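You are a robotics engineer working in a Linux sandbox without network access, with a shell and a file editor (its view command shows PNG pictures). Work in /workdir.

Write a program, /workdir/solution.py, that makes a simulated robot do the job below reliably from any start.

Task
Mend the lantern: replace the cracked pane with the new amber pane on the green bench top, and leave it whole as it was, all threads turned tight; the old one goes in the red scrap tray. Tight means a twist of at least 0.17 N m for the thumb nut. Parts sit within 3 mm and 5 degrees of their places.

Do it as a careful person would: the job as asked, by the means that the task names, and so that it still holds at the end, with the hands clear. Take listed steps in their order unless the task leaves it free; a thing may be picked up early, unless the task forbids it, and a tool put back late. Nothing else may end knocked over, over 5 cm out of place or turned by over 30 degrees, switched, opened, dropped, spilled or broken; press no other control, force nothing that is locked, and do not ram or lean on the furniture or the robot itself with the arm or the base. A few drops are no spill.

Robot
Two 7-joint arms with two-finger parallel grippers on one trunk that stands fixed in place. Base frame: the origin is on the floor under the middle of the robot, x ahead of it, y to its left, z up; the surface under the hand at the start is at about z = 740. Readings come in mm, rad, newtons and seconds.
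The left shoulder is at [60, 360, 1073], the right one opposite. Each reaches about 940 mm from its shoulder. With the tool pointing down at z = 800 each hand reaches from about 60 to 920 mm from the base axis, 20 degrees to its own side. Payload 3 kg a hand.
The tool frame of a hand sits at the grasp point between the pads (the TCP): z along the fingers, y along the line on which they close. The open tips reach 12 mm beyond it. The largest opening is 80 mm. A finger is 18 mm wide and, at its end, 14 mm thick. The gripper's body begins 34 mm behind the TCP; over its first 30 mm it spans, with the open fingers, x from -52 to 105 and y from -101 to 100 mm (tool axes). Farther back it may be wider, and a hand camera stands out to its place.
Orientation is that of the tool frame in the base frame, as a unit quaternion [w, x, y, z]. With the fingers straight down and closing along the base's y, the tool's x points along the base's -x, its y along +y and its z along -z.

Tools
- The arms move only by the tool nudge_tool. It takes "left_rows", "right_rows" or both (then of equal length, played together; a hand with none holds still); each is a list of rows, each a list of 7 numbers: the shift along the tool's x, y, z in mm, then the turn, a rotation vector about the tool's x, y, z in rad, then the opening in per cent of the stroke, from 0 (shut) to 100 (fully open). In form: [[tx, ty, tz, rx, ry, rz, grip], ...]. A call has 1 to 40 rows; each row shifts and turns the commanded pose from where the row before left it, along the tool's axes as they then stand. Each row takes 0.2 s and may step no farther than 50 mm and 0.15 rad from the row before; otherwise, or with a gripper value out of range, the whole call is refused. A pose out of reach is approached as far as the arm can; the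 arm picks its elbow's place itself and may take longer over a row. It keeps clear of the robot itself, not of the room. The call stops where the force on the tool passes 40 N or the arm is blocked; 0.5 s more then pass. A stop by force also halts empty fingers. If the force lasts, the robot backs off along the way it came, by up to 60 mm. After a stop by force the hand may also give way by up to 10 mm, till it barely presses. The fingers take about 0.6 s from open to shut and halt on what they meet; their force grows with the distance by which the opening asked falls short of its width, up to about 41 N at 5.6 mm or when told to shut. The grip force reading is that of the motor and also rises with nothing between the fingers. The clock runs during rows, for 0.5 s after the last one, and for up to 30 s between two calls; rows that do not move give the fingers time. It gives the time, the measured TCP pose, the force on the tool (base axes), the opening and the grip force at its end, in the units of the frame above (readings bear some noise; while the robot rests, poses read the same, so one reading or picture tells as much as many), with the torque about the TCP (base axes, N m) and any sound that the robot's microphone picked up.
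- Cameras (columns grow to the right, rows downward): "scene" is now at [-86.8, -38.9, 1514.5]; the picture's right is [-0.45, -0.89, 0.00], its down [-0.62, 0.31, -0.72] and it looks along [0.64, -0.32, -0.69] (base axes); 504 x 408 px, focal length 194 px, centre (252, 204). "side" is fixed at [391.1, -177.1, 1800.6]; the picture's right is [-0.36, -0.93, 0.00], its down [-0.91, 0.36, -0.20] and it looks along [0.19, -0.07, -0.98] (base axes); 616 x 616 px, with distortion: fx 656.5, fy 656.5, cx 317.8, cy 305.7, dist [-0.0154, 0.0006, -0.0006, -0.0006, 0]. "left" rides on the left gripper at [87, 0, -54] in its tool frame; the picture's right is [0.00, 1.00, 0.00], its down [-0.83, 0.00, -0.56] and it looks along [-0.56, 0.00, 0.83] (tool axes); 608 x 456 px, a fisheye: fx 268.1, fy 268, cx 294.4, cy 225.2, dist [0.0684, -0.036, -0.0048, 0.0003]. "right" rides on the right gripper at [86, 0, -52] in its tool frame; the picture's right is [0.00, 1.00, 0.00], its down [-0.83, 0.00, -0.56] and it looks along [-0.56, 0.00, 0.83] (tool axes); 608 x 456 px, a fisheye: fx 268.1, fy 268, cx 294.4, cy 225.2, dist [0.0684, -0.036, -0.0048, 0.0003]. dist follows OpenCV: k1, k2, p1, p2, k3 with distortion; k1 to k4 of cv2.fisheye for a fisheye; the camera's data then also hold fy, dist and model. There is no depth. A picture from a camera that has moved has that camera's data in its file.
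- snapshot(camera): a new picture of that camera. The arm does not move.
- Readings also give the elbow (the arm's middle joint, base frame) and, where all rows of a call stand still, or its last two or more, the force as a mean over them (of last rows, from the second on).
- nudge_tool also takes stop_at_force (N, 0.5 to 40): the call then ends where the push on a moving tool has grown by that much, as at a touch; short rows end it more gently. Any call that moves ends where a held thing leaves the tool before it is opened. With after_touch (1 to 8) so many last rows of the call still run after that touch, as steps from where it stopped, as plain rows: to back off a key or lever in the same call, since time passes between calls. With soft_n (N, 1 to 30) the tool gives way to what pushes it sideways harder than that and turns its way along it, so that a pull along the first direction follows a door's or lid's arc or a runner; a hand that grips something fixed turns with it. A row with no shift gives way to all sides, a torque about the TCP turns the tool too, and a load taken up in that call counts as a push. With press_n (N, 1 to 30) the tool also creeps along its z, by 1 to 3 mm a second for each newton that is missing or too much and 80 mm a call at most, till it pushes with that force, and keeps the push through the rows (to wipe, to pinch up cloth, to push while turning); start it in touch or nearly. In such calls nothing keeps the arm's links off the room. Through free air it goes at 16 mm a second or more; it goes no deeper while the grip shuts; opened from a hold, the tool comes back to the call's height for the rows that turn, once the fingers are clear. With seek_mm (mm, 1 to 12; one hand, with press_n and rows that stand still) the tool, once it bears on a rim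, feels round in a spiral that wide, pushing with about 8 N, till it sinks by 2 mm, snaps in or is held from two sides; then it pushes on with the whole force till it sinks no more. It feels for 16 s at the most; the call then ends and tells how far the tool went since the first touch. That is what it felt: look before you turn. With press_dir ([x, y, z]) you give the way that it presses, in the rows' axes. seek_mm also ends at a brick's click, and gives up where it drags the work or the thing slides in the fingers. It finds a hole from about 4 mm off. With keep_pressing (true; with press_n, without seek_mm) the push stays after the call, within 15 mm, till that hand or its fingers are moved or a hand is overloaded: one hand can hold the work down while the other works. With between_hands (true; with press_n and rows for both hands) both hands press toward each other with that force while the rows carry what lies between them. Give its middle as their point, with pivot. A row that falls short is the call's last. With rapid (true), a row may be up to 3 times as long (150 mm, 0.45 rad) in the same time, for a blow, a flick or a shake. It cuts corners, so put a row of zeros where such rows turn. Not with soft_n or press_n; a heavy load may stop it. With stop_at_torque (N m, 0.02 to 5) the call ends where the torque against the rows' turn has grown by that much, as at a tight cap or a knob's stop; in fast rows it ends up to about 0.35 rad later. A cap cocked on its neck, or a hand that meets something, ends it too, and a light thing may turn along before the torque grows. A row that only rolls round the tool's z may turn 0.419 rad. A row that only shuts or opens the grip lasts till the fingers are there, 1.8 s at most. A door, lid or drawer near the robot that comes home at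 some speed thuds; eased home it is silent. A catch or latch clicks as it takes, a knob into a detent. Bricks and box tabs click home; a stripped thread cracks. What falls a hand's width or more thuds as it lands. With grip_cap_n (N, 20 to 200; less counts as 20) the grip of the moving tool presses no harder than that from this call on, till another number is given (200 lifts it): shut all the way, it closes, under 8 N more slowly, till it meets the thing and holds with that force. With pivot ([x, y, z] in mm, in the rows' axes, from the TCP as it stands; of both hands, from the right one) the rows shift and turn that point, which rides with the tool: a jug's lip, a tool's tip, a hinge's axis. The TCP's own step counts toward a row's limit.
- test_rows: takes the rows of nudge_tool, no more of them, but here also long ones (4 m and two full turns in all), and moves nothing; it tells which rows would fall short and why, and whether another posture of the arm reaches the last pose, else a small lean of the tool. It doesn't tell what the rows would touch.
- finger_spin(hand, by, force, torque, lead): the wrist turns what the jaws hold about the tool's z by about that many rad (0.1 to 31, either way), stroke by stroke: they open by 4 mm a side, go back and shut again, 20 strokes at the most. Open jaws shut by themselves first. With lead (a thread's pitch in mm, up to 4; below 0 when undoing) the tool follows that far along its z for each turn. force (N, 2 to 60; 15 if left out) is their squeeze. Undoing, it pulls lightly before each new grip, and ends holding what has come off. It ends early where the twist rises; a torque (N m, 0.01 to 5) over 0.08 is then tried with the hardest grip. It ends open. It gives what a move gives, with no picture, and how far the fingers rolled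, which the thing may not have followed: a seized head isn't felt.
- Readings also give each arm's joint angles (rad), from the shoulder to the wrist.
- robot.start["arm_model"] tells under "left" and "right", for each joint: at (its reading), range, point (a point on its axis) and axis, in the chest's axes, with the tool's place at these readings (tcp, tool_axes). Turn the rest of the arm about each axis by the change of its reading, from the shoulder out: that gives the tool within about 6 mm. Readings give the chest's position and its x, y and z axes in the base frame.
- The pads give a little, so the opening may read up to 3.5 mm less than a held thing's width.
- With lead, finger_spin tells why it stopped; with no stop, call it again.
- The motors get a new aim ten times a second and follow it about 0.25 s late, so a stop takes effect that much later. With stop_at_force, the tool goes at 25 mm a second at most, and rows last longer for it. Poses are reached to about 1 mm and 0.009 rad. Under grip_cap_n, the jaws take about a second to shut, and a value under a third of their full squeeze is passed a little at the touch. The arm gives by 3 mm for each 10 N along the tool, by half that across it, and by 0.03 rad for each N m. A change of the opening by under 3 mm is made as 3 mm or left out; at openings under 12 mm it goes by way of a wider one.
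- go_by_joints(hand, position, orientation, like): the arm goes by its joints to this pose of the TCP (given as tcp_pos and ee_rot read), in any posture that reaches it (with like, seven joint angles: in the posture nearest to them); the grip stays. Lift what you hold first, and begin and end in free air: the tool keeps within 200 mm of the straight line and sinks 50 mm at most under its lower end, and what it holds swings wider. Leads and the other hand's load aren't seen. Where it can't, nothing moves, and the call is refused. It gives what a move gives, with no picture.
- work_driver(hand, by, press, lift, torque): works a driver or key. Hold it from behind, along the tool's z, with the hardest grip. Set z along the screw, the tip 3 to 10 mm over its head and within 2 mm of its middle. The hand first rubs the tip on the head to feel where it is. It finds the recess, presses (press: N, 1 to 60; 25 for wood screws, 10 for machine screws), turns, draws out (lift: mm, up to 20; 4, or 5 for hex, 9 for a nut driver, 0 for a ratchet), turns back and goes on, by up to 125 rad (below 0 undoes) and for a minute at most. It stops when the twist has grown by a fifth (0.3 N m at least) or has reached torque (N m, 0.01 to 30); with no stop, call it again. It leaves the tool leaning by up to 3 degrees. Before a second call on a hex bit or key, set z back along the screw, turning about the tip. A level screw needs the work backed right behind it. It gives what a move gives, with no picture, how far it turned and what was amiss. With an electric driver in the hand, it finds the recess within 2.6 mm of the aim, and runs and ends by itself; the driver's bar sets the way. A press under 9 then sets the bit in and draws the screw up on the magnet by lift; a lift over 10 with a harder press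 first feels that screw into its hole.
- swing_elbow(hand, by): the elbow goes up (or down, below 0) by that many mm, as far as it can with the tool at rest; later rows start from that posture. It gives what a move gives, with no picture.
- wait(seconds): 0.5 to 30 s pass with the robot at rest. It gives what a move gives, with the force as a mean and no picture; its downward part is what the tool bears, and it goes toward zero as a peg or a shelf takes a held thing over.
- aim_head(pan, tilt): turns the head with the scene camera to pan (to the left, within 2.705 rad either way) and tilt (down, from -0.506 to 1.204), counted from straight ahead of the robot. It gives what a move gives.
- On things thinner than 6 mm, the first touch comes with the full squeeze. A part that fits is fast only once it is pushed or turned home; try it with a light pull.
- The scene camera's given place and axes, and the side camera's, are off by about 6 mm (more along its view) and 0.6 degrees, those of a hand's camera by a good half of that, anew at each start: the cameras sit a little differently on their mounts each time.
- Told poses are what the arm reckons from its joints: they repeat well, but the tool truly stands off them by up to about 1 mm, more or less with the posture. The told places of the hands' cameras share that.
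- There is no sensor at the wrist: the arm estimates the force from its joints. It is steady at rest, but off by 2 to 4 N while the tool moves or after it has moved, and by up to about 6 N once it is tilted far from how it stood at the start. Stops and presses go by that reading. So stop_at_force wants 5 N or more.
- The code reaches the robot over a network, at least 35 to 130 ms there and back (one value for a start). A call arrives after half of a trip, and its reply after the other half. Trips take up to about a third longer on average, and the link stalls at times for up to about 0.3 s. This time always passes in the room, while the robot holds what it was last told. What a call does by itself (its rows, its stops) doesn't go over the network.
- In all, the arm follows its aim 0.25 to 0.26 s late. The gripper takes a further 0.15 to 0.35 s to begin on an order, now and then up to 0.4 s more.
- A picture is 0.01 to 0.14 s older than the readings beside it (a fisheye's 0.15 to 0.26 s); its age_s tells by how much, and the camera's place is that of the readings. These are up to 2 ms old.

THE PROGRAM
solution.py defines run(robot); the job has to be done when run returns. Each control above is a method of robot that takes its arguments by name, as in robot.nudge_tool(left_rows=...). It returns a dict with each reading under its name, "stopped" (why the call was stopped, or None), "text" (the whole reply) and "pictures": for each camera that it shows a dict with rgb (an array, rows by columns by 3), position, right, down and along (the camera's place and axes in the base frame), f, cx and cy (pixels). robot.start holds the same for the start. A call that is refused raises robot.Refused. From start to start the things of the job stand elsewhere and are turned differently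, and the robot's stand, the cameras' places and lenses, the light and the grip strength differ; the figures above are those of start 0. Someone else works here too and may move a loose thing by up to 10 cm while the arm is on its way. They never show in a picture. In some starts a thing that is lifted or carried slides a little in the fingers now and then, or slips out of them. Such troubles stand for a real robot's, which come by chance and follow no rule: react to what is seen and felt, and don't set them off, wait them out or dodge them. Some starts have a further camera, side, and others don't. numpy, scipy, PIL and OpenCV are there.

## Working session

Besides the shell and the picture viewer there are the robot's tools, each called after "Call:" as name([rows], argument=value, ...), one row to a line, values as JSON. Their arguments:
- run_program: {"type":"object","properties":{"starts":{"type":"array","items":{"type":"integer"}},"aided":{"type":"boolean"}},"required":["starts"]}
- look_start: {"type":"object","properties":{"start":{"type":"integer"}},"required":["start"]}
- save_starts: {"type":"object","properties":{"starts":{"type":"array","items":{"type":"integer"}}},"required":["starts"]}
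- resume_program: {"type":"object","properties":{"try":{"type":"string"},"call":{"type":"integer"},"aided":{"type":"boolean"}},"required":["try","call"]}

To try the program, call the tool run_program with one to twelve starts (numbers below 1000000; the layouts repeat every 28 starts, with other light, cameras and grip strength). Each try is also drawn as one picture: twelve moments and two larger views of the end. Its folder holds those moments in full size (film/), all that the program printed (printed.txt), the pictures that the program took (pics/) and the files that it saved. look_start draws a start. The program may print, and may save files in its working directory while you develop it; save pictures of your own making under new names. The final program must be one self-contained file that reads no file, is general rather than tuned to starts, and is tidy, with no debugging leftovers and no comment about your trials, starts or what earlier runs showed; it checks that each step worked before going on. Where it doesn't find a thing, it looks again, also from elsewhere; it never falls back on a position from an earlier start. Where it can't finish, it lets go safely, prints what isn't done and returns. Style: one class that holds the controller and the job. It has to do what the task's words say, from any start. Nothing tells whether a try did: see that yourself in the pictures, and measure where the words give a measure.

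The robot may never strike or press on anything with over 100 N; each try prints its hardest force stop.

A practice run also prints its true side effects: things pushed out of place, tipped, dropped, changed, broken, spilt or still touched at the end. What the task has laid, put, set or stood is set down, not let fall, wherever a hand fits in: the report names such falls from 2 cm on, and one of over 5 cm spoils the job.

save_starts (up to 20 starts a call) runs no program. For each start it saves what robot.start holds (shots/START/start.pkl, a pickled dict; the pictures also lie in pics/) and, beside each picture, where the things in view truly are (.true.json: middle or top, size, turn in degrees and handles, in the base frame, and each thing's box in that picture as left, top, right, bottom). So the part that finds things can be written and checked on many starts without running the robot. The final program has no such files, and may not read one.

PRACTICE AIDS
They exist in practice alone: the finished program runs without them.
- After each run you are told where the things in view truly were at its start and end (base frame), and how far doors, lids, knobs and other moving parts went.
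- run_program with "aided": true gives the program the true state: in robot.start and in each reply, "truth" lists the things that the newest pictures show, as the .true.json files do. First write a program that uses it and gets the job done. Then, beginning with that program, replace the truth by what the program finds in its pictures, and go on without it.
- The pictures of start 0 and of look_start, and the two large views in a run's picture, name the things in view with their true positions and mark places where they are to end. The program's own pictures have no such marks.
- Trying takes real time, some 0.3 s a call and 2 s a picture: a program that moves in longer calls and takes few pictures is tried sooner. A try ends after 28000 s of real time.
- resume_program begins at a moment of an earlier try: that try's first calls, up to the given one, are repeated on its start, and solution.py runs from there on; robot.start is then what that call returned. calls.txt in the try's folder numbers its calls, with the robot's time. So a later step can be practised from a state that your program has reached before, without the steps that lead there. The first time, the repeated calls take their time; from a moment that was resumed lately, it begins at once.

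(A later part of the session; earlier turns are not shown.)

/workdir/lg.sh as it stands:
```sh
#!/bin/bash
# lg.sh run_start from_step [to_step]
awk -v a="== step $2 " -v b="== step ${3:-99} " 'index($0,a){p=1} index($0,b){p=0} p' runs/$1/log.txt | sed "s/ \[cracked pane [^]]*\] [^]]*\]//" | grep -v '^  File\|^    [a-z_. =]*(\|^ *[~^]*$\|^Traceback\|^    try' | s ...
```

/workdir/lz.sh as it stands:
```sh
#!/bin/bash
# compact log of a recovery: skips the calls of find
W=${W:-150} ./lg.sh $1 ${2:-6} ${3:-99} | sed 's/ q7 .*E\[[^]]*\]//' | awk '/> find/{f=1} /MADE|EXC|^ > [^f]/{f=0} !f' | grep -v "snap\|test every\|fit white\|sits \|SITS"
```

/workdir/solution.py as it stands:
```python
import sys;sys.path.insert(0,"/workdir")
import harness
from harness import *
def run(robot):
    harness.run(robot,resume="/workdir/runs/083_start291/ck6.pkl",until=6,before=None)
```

```bash
cd /workdir && cat my/t72.txt; ./lz.sh 103_start291
```

```text
4 left [-105.6 -185.9] ['+', '+', '+', '+', '+', '+'] 3.1
8 left [-288.4   -8.8] ['X', 'r', 'X', 'r', 'X', 'r'] 2.8
9 left [-202.3   -8.2] ['r', 'r', 'r', 'r', 'r', 'r'] 3.3
10 left [-345.1  -21.2] ['r', 'r', 'r', 'r', 'r', 'r'] 6.2
11 left [  -5.7 -236.2] ['n', '+', '+', '+', '+', '+'] 1.6
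12 left [  45.3 -190.9] ['X', 'n', 'n', 'n', 'n', 'n'] 5.3
13 left [ -65.1 -220.6] ['+', '+', '+', '+', '+', '+'] 1.8
17 left [-122.4 -155.7] ['+', '+', '+', '+', '+', '+'] 2.7
18 left [ -83.7 -144.5] ['+', '+', '+', '+', '+', '+'] 4.1
24 left [-111.7 -212.1] ['+', '+', '+', '+', '+', '+'] 2.4
26 left [ -26.9 -222. ] ['+', '+', '+', '+', '+', '+'] 1.4
[41, 6, 15, 4]
== step 6 put in the new pane call 152 t 427 real 0 cpu 1
 > fetch the new pane
 > take the new pane
    awkward tip0.40 lean0.40 cam-0.39 G[-33.   0.  77.] stretch695 cpu1.0
  #155 [431] 9  p[438.4, 481.0, 1036.7] F[1.2, -0.8, -0.9] Mz0.09 w21.8
 > unwind
  #156 [435] 16  p[552.2, 140.5, 1090.5] F[-1.5, 0.5, -0.9] Mz-0.08 w21.8
  #157 [436] swing_elbow {'hand': 'left', 'by': 300} p[552.2, 140.6, 1090.5] F[-1.6, 0.5, -1.1] Mz-0.07 w21.8 q7 -0.054 Q[-0.6, -0.08, 1.0, 2.07, 0.07
  #158 [438] go_by_joints {'hand': 'left', 'position': [553.7076814269227, 141.24734218745553, 1090.0], 'orientation': [1.2677203004737069e-17, 0.2070
  #159 [442] 14  p[831.7, 44.9, 857.1] F[0.4, -0.8, 0.0] Mz0.06 w21.8
    fit pane 1v share 0.52 n110 (865.7,10.6,748.0 -45.3) moved[ 1.65 -0.99  0.  ] err[ 88.7  110.63  45.5 ] 29.7 tilt90
    search amber 0.54@867,9,748/-44 0.40@844,32,748/-44 0.37@889,-13,748/-44
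    fit pane 1v share 0.52 n110 (865.7,10.6,748.0 -45.3) moved[-0.85  1.51  0.  ] err[ 88.69 110.63  45.5 ] 29.7 tilt90
    fit pane 1v share 0.30 n72 (840.6,35.5,748.0 -44.9) moved[-3.43  3.89  0.  ] err[121.62 -57.49  -3.5 ] 43.1
    fit pane 1v share 0.43 n90 (876.8,-0.5,748.0 -45.2) moved[-12.28  12.86   0.  ] err[99.77 99.48 45.5 ] 29.8 tilt90
  #161 [443] 2  p[835.7, 41.8, 848.6] F[1.0, -0.5, 0.1] Mz0.09 w21.8
  #162 [445] 6 SF p[843.0, 34.7, 825.2] F[0.2, -0.4, 1.0] Mz-0.02 w21.8
  #163 [446] 1  p[843.1, 34.6, 825.2] F[0.8, -0.8, 0.0] Mz0.05 w0.0
  #164 [447] 1  p[843.1, 34.6, 825.2] F[0.8, -0.9, 0.0] Mz0.05 w22.0
  #165 [449] 1  p[833.6, 44.7, 857.2] F[-0.2, -1.9, -0.4] Mz0.12 w22.0
    awkward tip0.45 lean0.45 cam-0.43 G[-33.  -0.  77.] stretch691 cpu1.0
  #168 [452] 5  p[832.2, 46.0, 857.1] F[0.9, -0.3, 0.0] Mz0.08 w22.0
    fit pane 1v share 0.51 n109 (864.9,11.2,748.0 -45.4) moved[-0.78  0.54  0.  ] err[ 87.91 111.17  45.5 ] 29.6 tilt90
    search amber 0.55@866,11,748/-44 0.40@843,31,748/-44 0.37@888,-12,748/-44
    fit pane 1v share 0.51 n109 (864.9,11.2,748.0 -45.4) moved[-0.78  0.54  0.  ] err[ 87.91 111.18  45.5 ] 29.6 tilt90
    fit pane 1v share 0.24 n60 (834.8,41.0,748.0 -44.5) moved[-8.44 10.35  0.  ] err[115.76 -52.01  -3.5 ] 43.5
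    fit pane 1v share 0.38 n78 (884.2,-8.2,748.0 -45.3) moved[-4.01  3.62  0.  ] err[107.18  91.75  45.5 ] 29.7 tilt90
  #170 [454] 2  p[833.9, 42.7, 848.6] F[0.7, -0.8, -1.3] Mz0.11 w22.0
  #171 [455] 6 SF p[841.9, 34.7, 825.2] F[1.3, -1.2, 0.3] Mz-0.02 w22.0
  #172 [457] 1  p[841.9, 34.9, 825.0] F[1.2, -1.2, 0.3] Mz0.03 w0.0
  #173 [458] 1  p[841.9, 34.8, 825.0] F[1.1, -1.2, 0.3] Mz0.03 w22.0
  #174 [459] 1  p[831.2, 46.3, 856.9] F[2.7, -0.9, 1.0] Mz-0.11 w22.0
    awkward tip0.45 lean0.45 cam-0.43 G[-22.   0.  77.] stretch700 cpu0.9
  #177 [462] 5  p[839.4, 38.3, 856.8] F[1.1, -0.2, -0.6] Mz0.02 w22.0
    fit pane 1v share 0.48 n94 (865.7,10.8,748.0 -45.5) moved[ 0.78 -0.37  0.  ] err[ 88.69 110.81  45.5 ] 29.5 tilt90
    search amber 0.54@865,11,748/-44 0.37@842,31,748/-44 0.37@887,-11,748/-44
    fit pane 1v share 0.49 n96 (865.7,10.8,748.0 -45.5) moved[ 0.76 -0.37  0.  ] err[ 88.68 110.8   45.5 ] 29.5 tilt90
    fit pane 1v share 0.21 n49 (832.6,43.3,748.0 -43.9) moved[-9.85 12.18  0.  ] err[113.56 -49.65  -3.5 ] 44.1
    fit pane 1v share 0.36 n70 (882.5,-6.1,748.0 -45.6) moved[-4.95  5.23  0.  ] err[105.46  93.9   45.5 ] 29.4 tilt90
  #179 [463] 2  p[842.2, 34.6, 848.0] F[0.1, -0.3, 1.0] Mz0.24 w22.0
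  #180 [465] 6 SF p[850.2, 26.0, 825.6] F[0.7, -1.6, -0.6] Mz0.11 w22.0
  #181 [466] 1  p[850.2, 26.0, 825.4] F[1.2, -1.5, -0.6] Mz0.07 w0.0
  #182 [467] 1  p[850.2, 26.0, 825.4] F[1.0, -1.5, -0.6] Mz0.07 w22.0
  #183 [468] 1  p[839.3, 37.5, 854.7] F[1.2, -0.8, -2.4] Mz0.07 w22.0
    awkward tip0.45 lean0.45 cam-0.43 G[-22.   0.  77.] stretch701 cpu0.9
  #186 [470] 3  p[839.1, 37.3, 856.5] F[0.3, -1.7, -1.2] Mz0.23 w22.0
    fit pane 1v share 0.51 n103 (865.4,11.1,748.0 -45.4) moved[-0.32  0.3   0.  ] err[ 88.35 111.1   45.5 ] 29.6 tilt90
    search amber 0.54@866,11,748/-44 0.37@843,31,748/-44 0.37@888,-12,748/-44
    fit pane 1v share 0.51 n103 (865.4,11.1,748.0 -45.4) moved[-0.31  0.27  0.  ] err[ 88.37 111.08  45.5 ] 29.6 tilt90
    fit pane 1v share 0.22 n53 (838.4,37.7,748.0 -44.4) moved[-4.78  6.94  0.  ] err[119.4  -55.26  -3.5 ] 43.6
    fit pane 1v share 0.37 n73 (881.1,-4.8,748.0 -45.4) moved[-7.06  6.92  0.  ] err[104.12  95.22  45.5 ] 29.6 tilt90
  #188 [471] 2  p[841.7, 34.8, 848.7] F[0.5, -1.2, 0.1] Mz-0.03 w22.0
  #189 [473] 6 SF p[850.8, 26.6, 825.0] F[2.1, 0.0, 1.6] Mz0.16 w22.0
  #190 [474] 1  p[850.6, 26.6, 824.5] F[2.1, 0.2, 1.1] Mz0.17 w0.0
  #191 [476] 1  p[850.6, 26.6, 824.5] F[2.2, 0.2, 1.1] Mz0.16 w22.0
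  #192 [476] 1  p[838.8, 37.9, 854.9] F[1.1, -2.0, -1.3] Mz0.11 w22.0
    awkward tip0.40 lean0.40 cam-0.39 G[-12.   0.  77.] stretch716 cpu0.7
  #195 [479] 5  p[847.7, 29.6, 856.7] F[0.5, -1.1, -0.8] Mz0.04 w22.0
    fit pane 1v share 0.53 n109 (865.3,10.9,748.0 -45.4) moved[-0.07 -0.16  0.  ] err[ 88.28 110.94  45.5 ] 29.6 tilt90
    search amber 0.53@865,11,748/-44 0.37@888,-11,748/-44 0.36@843,31,748/-44
    fit pane 1v share 0.53 n109 (865.3,10.9,748.0 -45.4) moved[-0.07 -0.16  0.  ] err[ 88.28 110.94  45.5 ] 29.6 tilt90
    fit pane 1v share 0.41 n83 (880.5,-4.4,748.0 -45.5) moved[-7.36  7.    0.  ] err[103.49  95.6   45.5 ] 29.5 tilt90
    fit pane 1v share 0.21 n47 (837.9,37.1,748.0 -43.2) moved[-4.98  6.04  0.  ] err[118.87 -55.86  -3.5 ] 44.8
  #197 [480] 2  p[849.7, 26.3, 849.2] F[0.3, -0.3, -0.1] Mz-0.06 w22.0
  #198 [482] 6 SF p[856.5, 19.6, 825.4] F[2.0, -2.3, 0.5] Mz0.17 w22.0
  #199 [483] 1  p[856.4, 18.7, 825.3] F[1.4, -1.9, 0.1] Mz0.19 w0.0
  #200 [484] 1  p[856.4, 18.7, 825.3] F[1.3, -1.9, 0.1] Mz0.18 w22.0
  #201 [485] 1  p[847.7, 28.8, 856.2] F[0.8, -0.9, -1.6] Mz0.15 w22.0
    awkward tip0.40 lean0.40 cam-0.39 G[-12.   0.  77.] stretch716 cpu0.7
  #204 [487] 3  p[847.2, 28.9, 857.4] F[0.9, -0.3, 0.0] Mz-0.08 w22.0
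    fit pane 1v share 0.52 n103 (865.5,10.9,748.0 -45.4) moved[ 0.25 -0.07  0.  ] err[ 88.53 110.88  45.5 ] 29.6 tilt90
    search amber 0.54@865,11,748/-44 0.37@890,-14,748/-44 0.35@843,31,748/-44
    fit pane 1v share 0.52 n104 (865.5,10.9,748.0 -45.4) moved[ 0.25 -0.08  0.  ] err[ 88.53 110.87  45.5 ] 29.6 tilt90
    fit pane 1v share 0.39 n77 (883.2,-7.0,748.0 -45.5) moved[-7.1   7.09  0.  ] err[106.18  93.03  45.5 ] 29.5 tilt90
    fit pane 1v share 0.21 n48 (839.1,36.1,748.0 -43.2) moved[-3.72  5.12  0.  ] err[120.06 -56.93  -3.5 ] 44.8
  #206 [489] 2  p[850.0, 26.1, 849.2] F[0.8, 0.2, -0.2] Mz-0.05 w22.0
  #207 [492] 6 SF p[857.0, 19.0, 825.8] F[0.6, 0.4, -0.6] Mz0.12 w22.0
  #208 [493] 1  p[857.1, 19.1, 824.8] F[0.1, 1.0, -0.4] Mz0.19 w0.0
  #209 [494] 1  p[857.1, 19.1, 824.9] F[0.2, 0.9, -0.5] Mz0.18 w22.0
  #210 [496] 1  p[847.6, 28.1, 856.8] F[0.8, -1.1, -0.4] Mz-0.01 w22.0
EXC RuntimeError("the new pane lies where the fingers can't get round it") put_on fetch pick_up take awkward_grasp awkward_grasp
 > give_up
  #211 [499] 2 {'stop_at_force': 10} p[847.2, 29.3, 896.8] F[1.4, -0.5, -1.3] Mz0.11 w22.0 q7 -0.499 Q[0.3, 1.07, 0.14, 0.95, 0.08, 0.76] E[359, 255, 
  #212 [507] 31  p[350.6, 330.7, 1119.3] F[-0.3, 0.1, -1.3] Mz0.07 w80.0
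== end call 212 t 507 real 61 cpu 10
```

```bash
cd /workdir && ls && cat rs.sh && cat harness.py && wc -l core.py src/*.py
```

```text
__pycache__
build.sh
core.py
dev.py
drop.py
dv.py
e1.py
e10.py
e11.py
e12.py
e13.py
e14.py
e15.py
e16.py
e17.py
e18.py
e19.py
e2.py
e20.py
e21.py
e22.py
e23.py
e24.py
e25.py
e26.py
e27.py
e28.py
e29.py
e3.py
e30.py
e31.py
e32.py
e33.py
e34.py
e35.py
e36.py
e37.py
e38.py
e39.py
e4.py
e40.py
e41.py
e42.py
e43.py
e44.py
e45.py
e46.py
e47.py
e48.py
e5.py
e6.py
e7.py
e8.py
e9.py
ed.py
ev.sh
fallback_044.py
fallback_075.py
fallback_094.py
fits.py
harness.py
layouts.py
lg.sh
lz.sh
mont.py
mv.py
my
pics
probe.py
pv.py
rs.sh
runs
see.py
shots
show.py
sm.py
sm2.py
solution.py
src
src_035
src_055
src_061
src_067
src_081
src_083
src_094
start0
stub.py
summ.py
t1.py
t10.py
t11.py
t12.py
t13.py
t14.py
t15.py
t16.py
t17.py
t18.py
t19.py
t2.py
t20.py
t21.py
t22.py
t23.py
t24.py
t3.py
t30.py
t31.py
t32.py
t33.py
t34.py
t35.py
t36.py
t37.py
t38.py
t39.py
t4.py
t40.py
t41.py
t42.py
t43.py
t44.py
t45.py
t46.py
t47.py
t48.py
t49.py
t5.py
t50.py
t51.py
t52.py
t53.py
t54.py
t55.py
t56.py
t57.py
t58.py
t6.py
t60.py
t61.py
t62.py
t63.py
t64.py
t7.py
t70.py
t71.py
t72.py
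t73.py
t8.py
t9.py
tq.py
tq2.py
tq3.py
tw.py
tw2.py
twist.py
unused.py
x10.py
xlib.py
xp.py
xp2.py
#!/bin/bash
# rs.sh run ck until [before-expr]
printf 'import sys;sys.path.insert(0,"/workdir")\nimport harness\nfrom harness import *\ndef run(robot):\n    harness.run(robot,resume="/workdir/runs/%s/ck%s.pkl",until=%s,before=%s)\n' $1 $2 $3 "${4:-None}" > /workdir/solution.py
grep "== step $2 " /workdir/runs/$1/log.txt | tail -1
"""dev harness: logging + checkpoints around core.LanternMender"""
import sys,os,pickle,time,json,traceback,builtins
sys.path.insert(0,'/workdir')
import numpy as np, core
from core import *
np.set_printoptions(suppress=True,precision=2,linewidth=250)
LOG=None;QUIET=[];SHARES=[];STEP=[0]
def log(*a):
    global LOG
    if LOG is None: LOG=open('log.txt','w')
    print(*a,file=LOG,flush=True)
class Proxy:
    def __init__(s,r,n0=0):
        s.r=r;s.n=n0;s.t=r.start.get('time_s',0);s.start=r.start;s.Refused=r.Refused;s.truth=r.start.get('truth',[]);s.m=None;s.snaps=0;s.verbose=True
    def heldlog(s):
        m=s.m;T=m.tool()@m.hold;h={'nut':11,'roof':24,'frame':7,'pane':43.5}[m.held.kind];c=carry_points(T,(0,0,h))
        t=min([t for t in s.truth if m.held.kind in t['name']] or [None],key=lambda t:t and np.linalg.norm(np.array(t['centre'])-c))
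        if t:
            d=(np.array(t['centre'])-c)
            if np.linalg.norm(d)>3.5: log('    HELD off',d,'tilt',t['tilt'],round(np.degrees(tilt_of(T))))
    def __getattr__(s,name):
        f=getattr(s.r,name)
        def g(**k):
            o=f(**k);s.n+=1;s.t=o.get('time_s',s.t)
            if name=='snapshot': s.snaps+=1;s.truth=o.get('truth',[]);s.m and s.m.held and s.heldlog();log(f'  #{s.n} snap',*[f"[{t['name']} {t['centre']} yaw{t['yaw']} tilt{t['tilt']}]" for t in s.truth if t.get('tilt',0)>2 and not(s.m and s.m.held and s.m.held.kind in t['name'])])
            else:
                h=s.m.hand if s.m else 'right'
                extra=[l.replace('the force on the tool changed by as much as was asked','force').replace('; the commanded pose','|').split('|')[0].replace('stopped in ','').replace(' (right hand)','').replace(' (left hand)','')[:150] for l in o['text'].split('\n') if l and not l.startswith(('left','right','time_s','chest','head'))]
                rows=k.get(h+'_rows',[])
                opt={a:b for a,b in k.items() if not a.endswith('_rows')}
                if name=='test_rows': log(f'  #{s.n} test',o['text'][:200].replace('\n',' '))
                if h+'_tcp_pos' in o and name!='test_rows': log(f"  #{s.n} [{s.t:.0f}] {name if name!='nudge_tool' else len(rows)} {opt or ''} p{o[h+'_tcp_pos']} F{o[h+'_contact_force']} Mz{o[h+'_moment'][2]} w{o[h+'_gripper_width']} q7 {o[h+'_joint angles'][6]} Q{[round(q,2) for q in o[h+'_joint angles'][:6]]} E{[round(q) for q in o[h+'_elbow']]}",*extra)
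            return o
        return g
def fmt(T): return f"({T[0,3]:.1f},{T[1,3]:.1f},{T[2,3]:.1f} yaw{np.degrees(yaw_of(T)):.1f} tilt{np.degrees(np.arccos(min(1,abs(T[2,2])))):.1f})"
def install(m,P):
    f0=core.fit;BUSY=[0];mv=core.make_view;REC=open('fits.pkl','wb')
    def make_view(*a,**k):
        v=mv(*a,**k);v.k=P.snaps;v.n=P.n;return v
    core.make_view=make_view
    def fit(item,views,*a,**k):
        if BUSY[0]:
            r=f0(item,views,*a,**k);SHARES.append(r.share);return r
        if len(a)==4 and a[2]==(8,5,3,2,2): return f0(item,views,*a,**k)
        if k.get('reaches')==(6,2): 
            r=f0(item,views,*a,**k);QUIET.append(f'{r.count}/{r.share:.2f}');return r
        rec=dict(item=thing(item.solids,item.T),views=[dict(k=v.k,n=v.n,mount=inverse(v.told)@v.T,hidden_by=v.hidden_by) for v in views],a=a,k=k,truth=P.truth,hand=m.hand)
        r=f0(item,views,*a,**k);rec['r']=r;pickle.dump(rec,REC);REC.flush();c=carry_points(r.T,np.mean([np.min([s.middle-s.half for s in item.solids[:1]],0),np.max([s.middle+s.half for s in item.solids[:1]],0)],0))
        T=[t for t in P.truth if 'centre' in t];tt=''
        want={id(NUT):'nut',id(ROOF):'roof',id(FRAME):'frame',id(TRAY):'tray'}.get(id(item.solids),'pane' if item.solids[0] is PANE[0] else 'white lantern')
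        T=[t for t in T if want in t['name']]
        if T:
            t=min(T,key=lambda t:np.linalg.norm(np.array(t['centre'])-c))
            top=carry_points(r.T,[0,0,t['size'][2]/2]);tt=f" err{top-np.array(t['centre'])} {np.degrees(wrapped(yaw_of(r.T)-np.radians(t['yaw']),np.pi/2)):.1f} tilt{t['tilt']}"
        log(f"    fit {want} {len(views)}v share {r.share:.2f} n{r.count} {fmt(r.T)} moved{r.T[:3,3]-item.T[:3,3]}{tt}")
        return r
    core.fit=fit
    s0=core.search
    def search(*a,**k):
        r=s0(*a,**k);log('    search',a[1][0][0],*[f'{s:.2f}@{T[0,3]:.0f},{T[1,3]:.0f},{T[2,3]:.0f}/{np.degrees(yaw_of(T)):.0f}' for s,T in r]);return r
    core.search=search
    p0=core.pane_shift
    def ps(v,T):
        r=p0(v,T);t=min([t for t in P.truth if t['name']=='amber pane'] or [dict(centre=[0,0,0])],key=lambda t:np.linalg.norm(np.array(t['centre'])-T[:3,3]));log('    pane_shift',r,'true',carry_points(inverse(T),t['centre']));return r
    core.pane_shift=ps
    c0=core.crack_share
    def crack(*a):
        r=c0(*a)
        if r>=0: log("    crack",fmt(a[1]),round(r,3))
        return r
    core.crack_share=crack
    b0=LanternMender.best_fit
    def best_fit(self,item,views,guesses,**k):
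        BUSY[0]=len(guesses)>3;r=b0(self,item,views,guesses,**k)
        if BUSY[0]: log('    best of',len(guesses),f'{len(views)}v',f'{r.share:.2f}',r.count,r.count and fmt(r.T),r.count and r.T[:3,2],[(t['centre'],t['yaw'],t['tilt']) for t in P.truth if getattr(item,'kind','?') in t['name']])
        BUSY[0]=0;return r
    LanternMender.best_fit=best_fit
    SEE=open('see.pkl','wb')
    def meta(views): return [dict(k=v.k,n=v.n,mount=inverse(v.told)@v.T,hidden_by=v.hidden_by) for v in views]
    def mine(kind): return [(t['centre'],t['yaw'],t['tilt']) for t in P.truth if kind in t['name'] and 'centre' in t and not (kind=='pane' and t['centre'][2]==795 and t['tilt']==0)]
    g0=core.sightings
    def sightings(views,solids,things,around):
        r=g0(views,solids,things,around);log('    sightings',len(views),np.round(r).tolist())
        pickle.dump(dict(what='sight',views=meta(views),solids=solids,things=things,around=around,truth=P.truth,r=r),SEE);SEE.flush();return r
    core.sightings=sightings
    o0=LanternMender.make_out;t0=core.tally;LAST=[0,[]]
    def tally(*a):
        r=t0(*a)
        if LAST[0] is None: LAST[0]=r
        return r
    core.tally=tally
    def bestlog(part):
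        try: return max([(round(float(v+s),2),round(float(v),2)) for v,s in zip(LAST[0]@probes(part.solids)[1],SHARES)])
        except Exception as e: return 'n/a'
    def make_out(self,part,views,place):
        rec=dict(what='make',views=meta(views),solids=part.solids,things=[thing(t.solids,t.T) for t in (self.bench,*self.things())],place=place,truth=P.truth,kind=part.kind)
        BUSY[0]=1;LAST[0]=None;SHARES.clear();r=o0(self,part,views,place);BUSY[0]=0;rec['T']=part.T;pickle.dump(rec,SEE);SEE.flush()
        h={'nut':11,'roof':24,'frame':7,'pane':43.5}[part.kind]
        log('    MADE',part.kind,len(views),r and f'{carry_points(self.where(part),(0,0,h)).round(1).tolist()} yaw{np.degrees(yaw_of(self.where(part))):.0f} tilt{np.degrees(tilt_of(self.where(part))):.0f} seated{int(part.seated)}','best',bestlog(part),'TRUE',mine(part.kind));return r
    LanternMender.make_out=make_out
    i0=LanternMender.sits_in_place
    def sits_in_place(self,part,views,least=0):
        f=f0(thing(part.solids,self.lantern.T@part.home),views,self.things(),SNUG,(3,2,2));log(f'    SITS {part.kind} {len(views)}v {f.share:.2f} n{f.count}');b=BUSY[0];BUSY[0]=1;r=i0(self,part,views,least);BUSY[0]=b;log("    sits",r);return r
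    LanternMender.sits_in_place=sits_in_place
    a0=LanternMender.awkward_grasp
    def awkward_grasp(self,part):
        t=time.process_time();G=a0(self,part);T=self.where(part)@G;log(f'    awkward tip{lean_of(G):.2f} lean{lean_of(T):.2f} cam{T[2,0]:.2f} G{G[:3,3]} stretch{self.stretch(T):.0f} cpu{time.process_time()-t:.1f}');return G
    LanternMender.awkward_grasp=awkward_grasp
    for name in 'find take lift let_go park regrasp seat lower lay_in_tray unscrew screw_down dragged stroke_range comes_off check_hold calibrate'.split()+EXTRA:
        def wrap(name,f):
            def g(self,*a,**k):
                name=='dragged' or log(f' > {name}',*[getattr(x,'name','') for x in a]);r=f(self,*a,**k)
                if name=='check_hold': log('    hold',self.hold[:3,3],Rotation.from_matrix(self.hold[:3,:3]@np.diag([1,-1,-1])).as_rotvec().round(3).tolist())
                elif name=='dragged': log(f' < dragged {r:.3f}',*QUIET[:6],[t['yaw'] for t in P.truth if t['name']=='white lantern']);QUIET.clear()
                elif r is not None and name!='calibrate': log(f' < {name}',r)
                return r
            return g
        if hasattr(LanternMender,name): setattr(LanternMender,name,wrap(name,getattr(LanternMender,name)))
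EXTRA=['take_lying','slide','scoop','has_tipped','unwind','recover','set_right','fetch','give_up','tray_holds_pane']
def run(robot,resume=None,until=None,before=None):
    first=0
    if resume:
        ck=pickle.load(open(resume,'rb'));P=Proxy(robot,ck['n']);P.start=ck['start']
        m=LanternMender.__new__(LanternMender);m.__dict__.update(ck['vars']);m.robot=P;vars(m).setdefault('stray',None);first=ck['step']
        for p in m.parts:
            s=p.solids;vars(p).update(KINDS[p.kind]);vars(p).setdefault('misses',[]);p.solids=PANE+RACK if len(s)>len(p.solids) else p.solids
    else:
        P=Proxy(robot);m=LanternMender(P)
    P.m=m;install(m,P)
    if before: before(m)
    all_steps=m.steps;t0=time.time()
    def steps():
        out=[]
        for k,(name,f) in enumerate(all_steps()):
            if k<first or (until is not None and k>until): continue
            def g(k=k,name=name,f=f):
                STEP[0]=k;log(f'== step {k} {name} call {P.n} t {P.t:.0f} real {time.time()-t0:.0f} cpu {time.process_time():.0f}')
                v={a:b for a,b in vars(m).items() if a!='robot' and not callable(b)}
                pickle.dump(dict(vars=v,n=P.n,step=k,start={a:b for a,b in P.start.items() if a!='pictures'}),open(f'ck{k}.pkl','wb'))
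                try: f()
                except BaseException as e:
                    log('EXC',repr(e).replace('RuntimeError','Astray') if m.stray else repr(e),*[f.name for f in traceback.extract_tb(e.__traceback__) if f.name not in('g','<lambda>')]);raise
            out.append((name,g))
        return out
    m.steps=steps
    m.mend()
    log(f'== end call {P.n} t {P.t:.0f} real {time.time()-t0:.0f} cpu {time.process_time():.0f}')

def forced(chances,seed=0,times=(0.5,6)):
    """before-hook: open the fingers at a random moment after the first lift-off of a step"""
    def before(m):
        rng=np.random.default_rng(int(abs(m.robot.start['right_tcp_pos'][0])*100+abs(m.robot.start['left_tcp_pos'][1])*7)+seed)
        due=[None];done=set();p0=m.play;l0=m.lift;P=m.robot
        def lift():
            key=(id(m.held),STEP[0])
            if key not in done:
                done.add(key)
                if rng.random()<chances.get(STEP[0],chances.get(m.held.kind,0)): due[0]=P.t+rng.uniform(*times)
            l0()
        def play(poses,openings=None,**k):
            if due[0] is not None and (not m.held or k): due[0]=None
            if due[0] is not None:
                n=max(0,int((due[0]-P.t)/0.2)-1)
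                if n<min(len(poses),36):
                    due[0]=None;part,m.held=m.held,None;poses=(poses+poses[-1:]*3)[:n+3]
                    p0(poses,[0]*n+[part.width+10]*3);m.held=part;m.opening=0;log('  FORCED drop',part.kind,fmt(m.tool()))
                    m.lose(part,'forced')
            return p0(poses,openings,**k)
        m.play=play;m.lift=lift
    return before

def missing(steps=(7,8,9),by=3.5,times=1):
    """before-hook: the first lowering of these steps is aimed beside the place"""
    def before(m):
        l0=m.lower;done=[];rng=np.random.default_rng(int(abs(m.robot.start['right_tcp_pos'][0])*100+abs(m.robot.start['left_tcp_pos'][1])*7))
        def lower(goal,depth):
            if STEP[0] in steps and done.count(STEP[0])<times:
                done.append(STEP[0]);c=(goal@m.hold)[:3,3];a=rng.uniform(0,6.28)
                off=pose(by*heading(a)*(2 if m.held.kind=='nut' else .6))@turned_about(c,rng.choice([-1,1])*by/73*.7*UP)
                log('  FORCED miss');goal=off@goal;m.move(at_height(goal,m.aim[2,3]),rest=2)
            return l0(goal,depth)
        m.lower=lower
    return before
  1867 core.py
   112 src/a_geometry.py
    79 src/b_models.py
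   409 src/c_vision.py
   343 src/d_job.py
   303 src/e_job.py
   621 src/f_job.py
  3734 total
```

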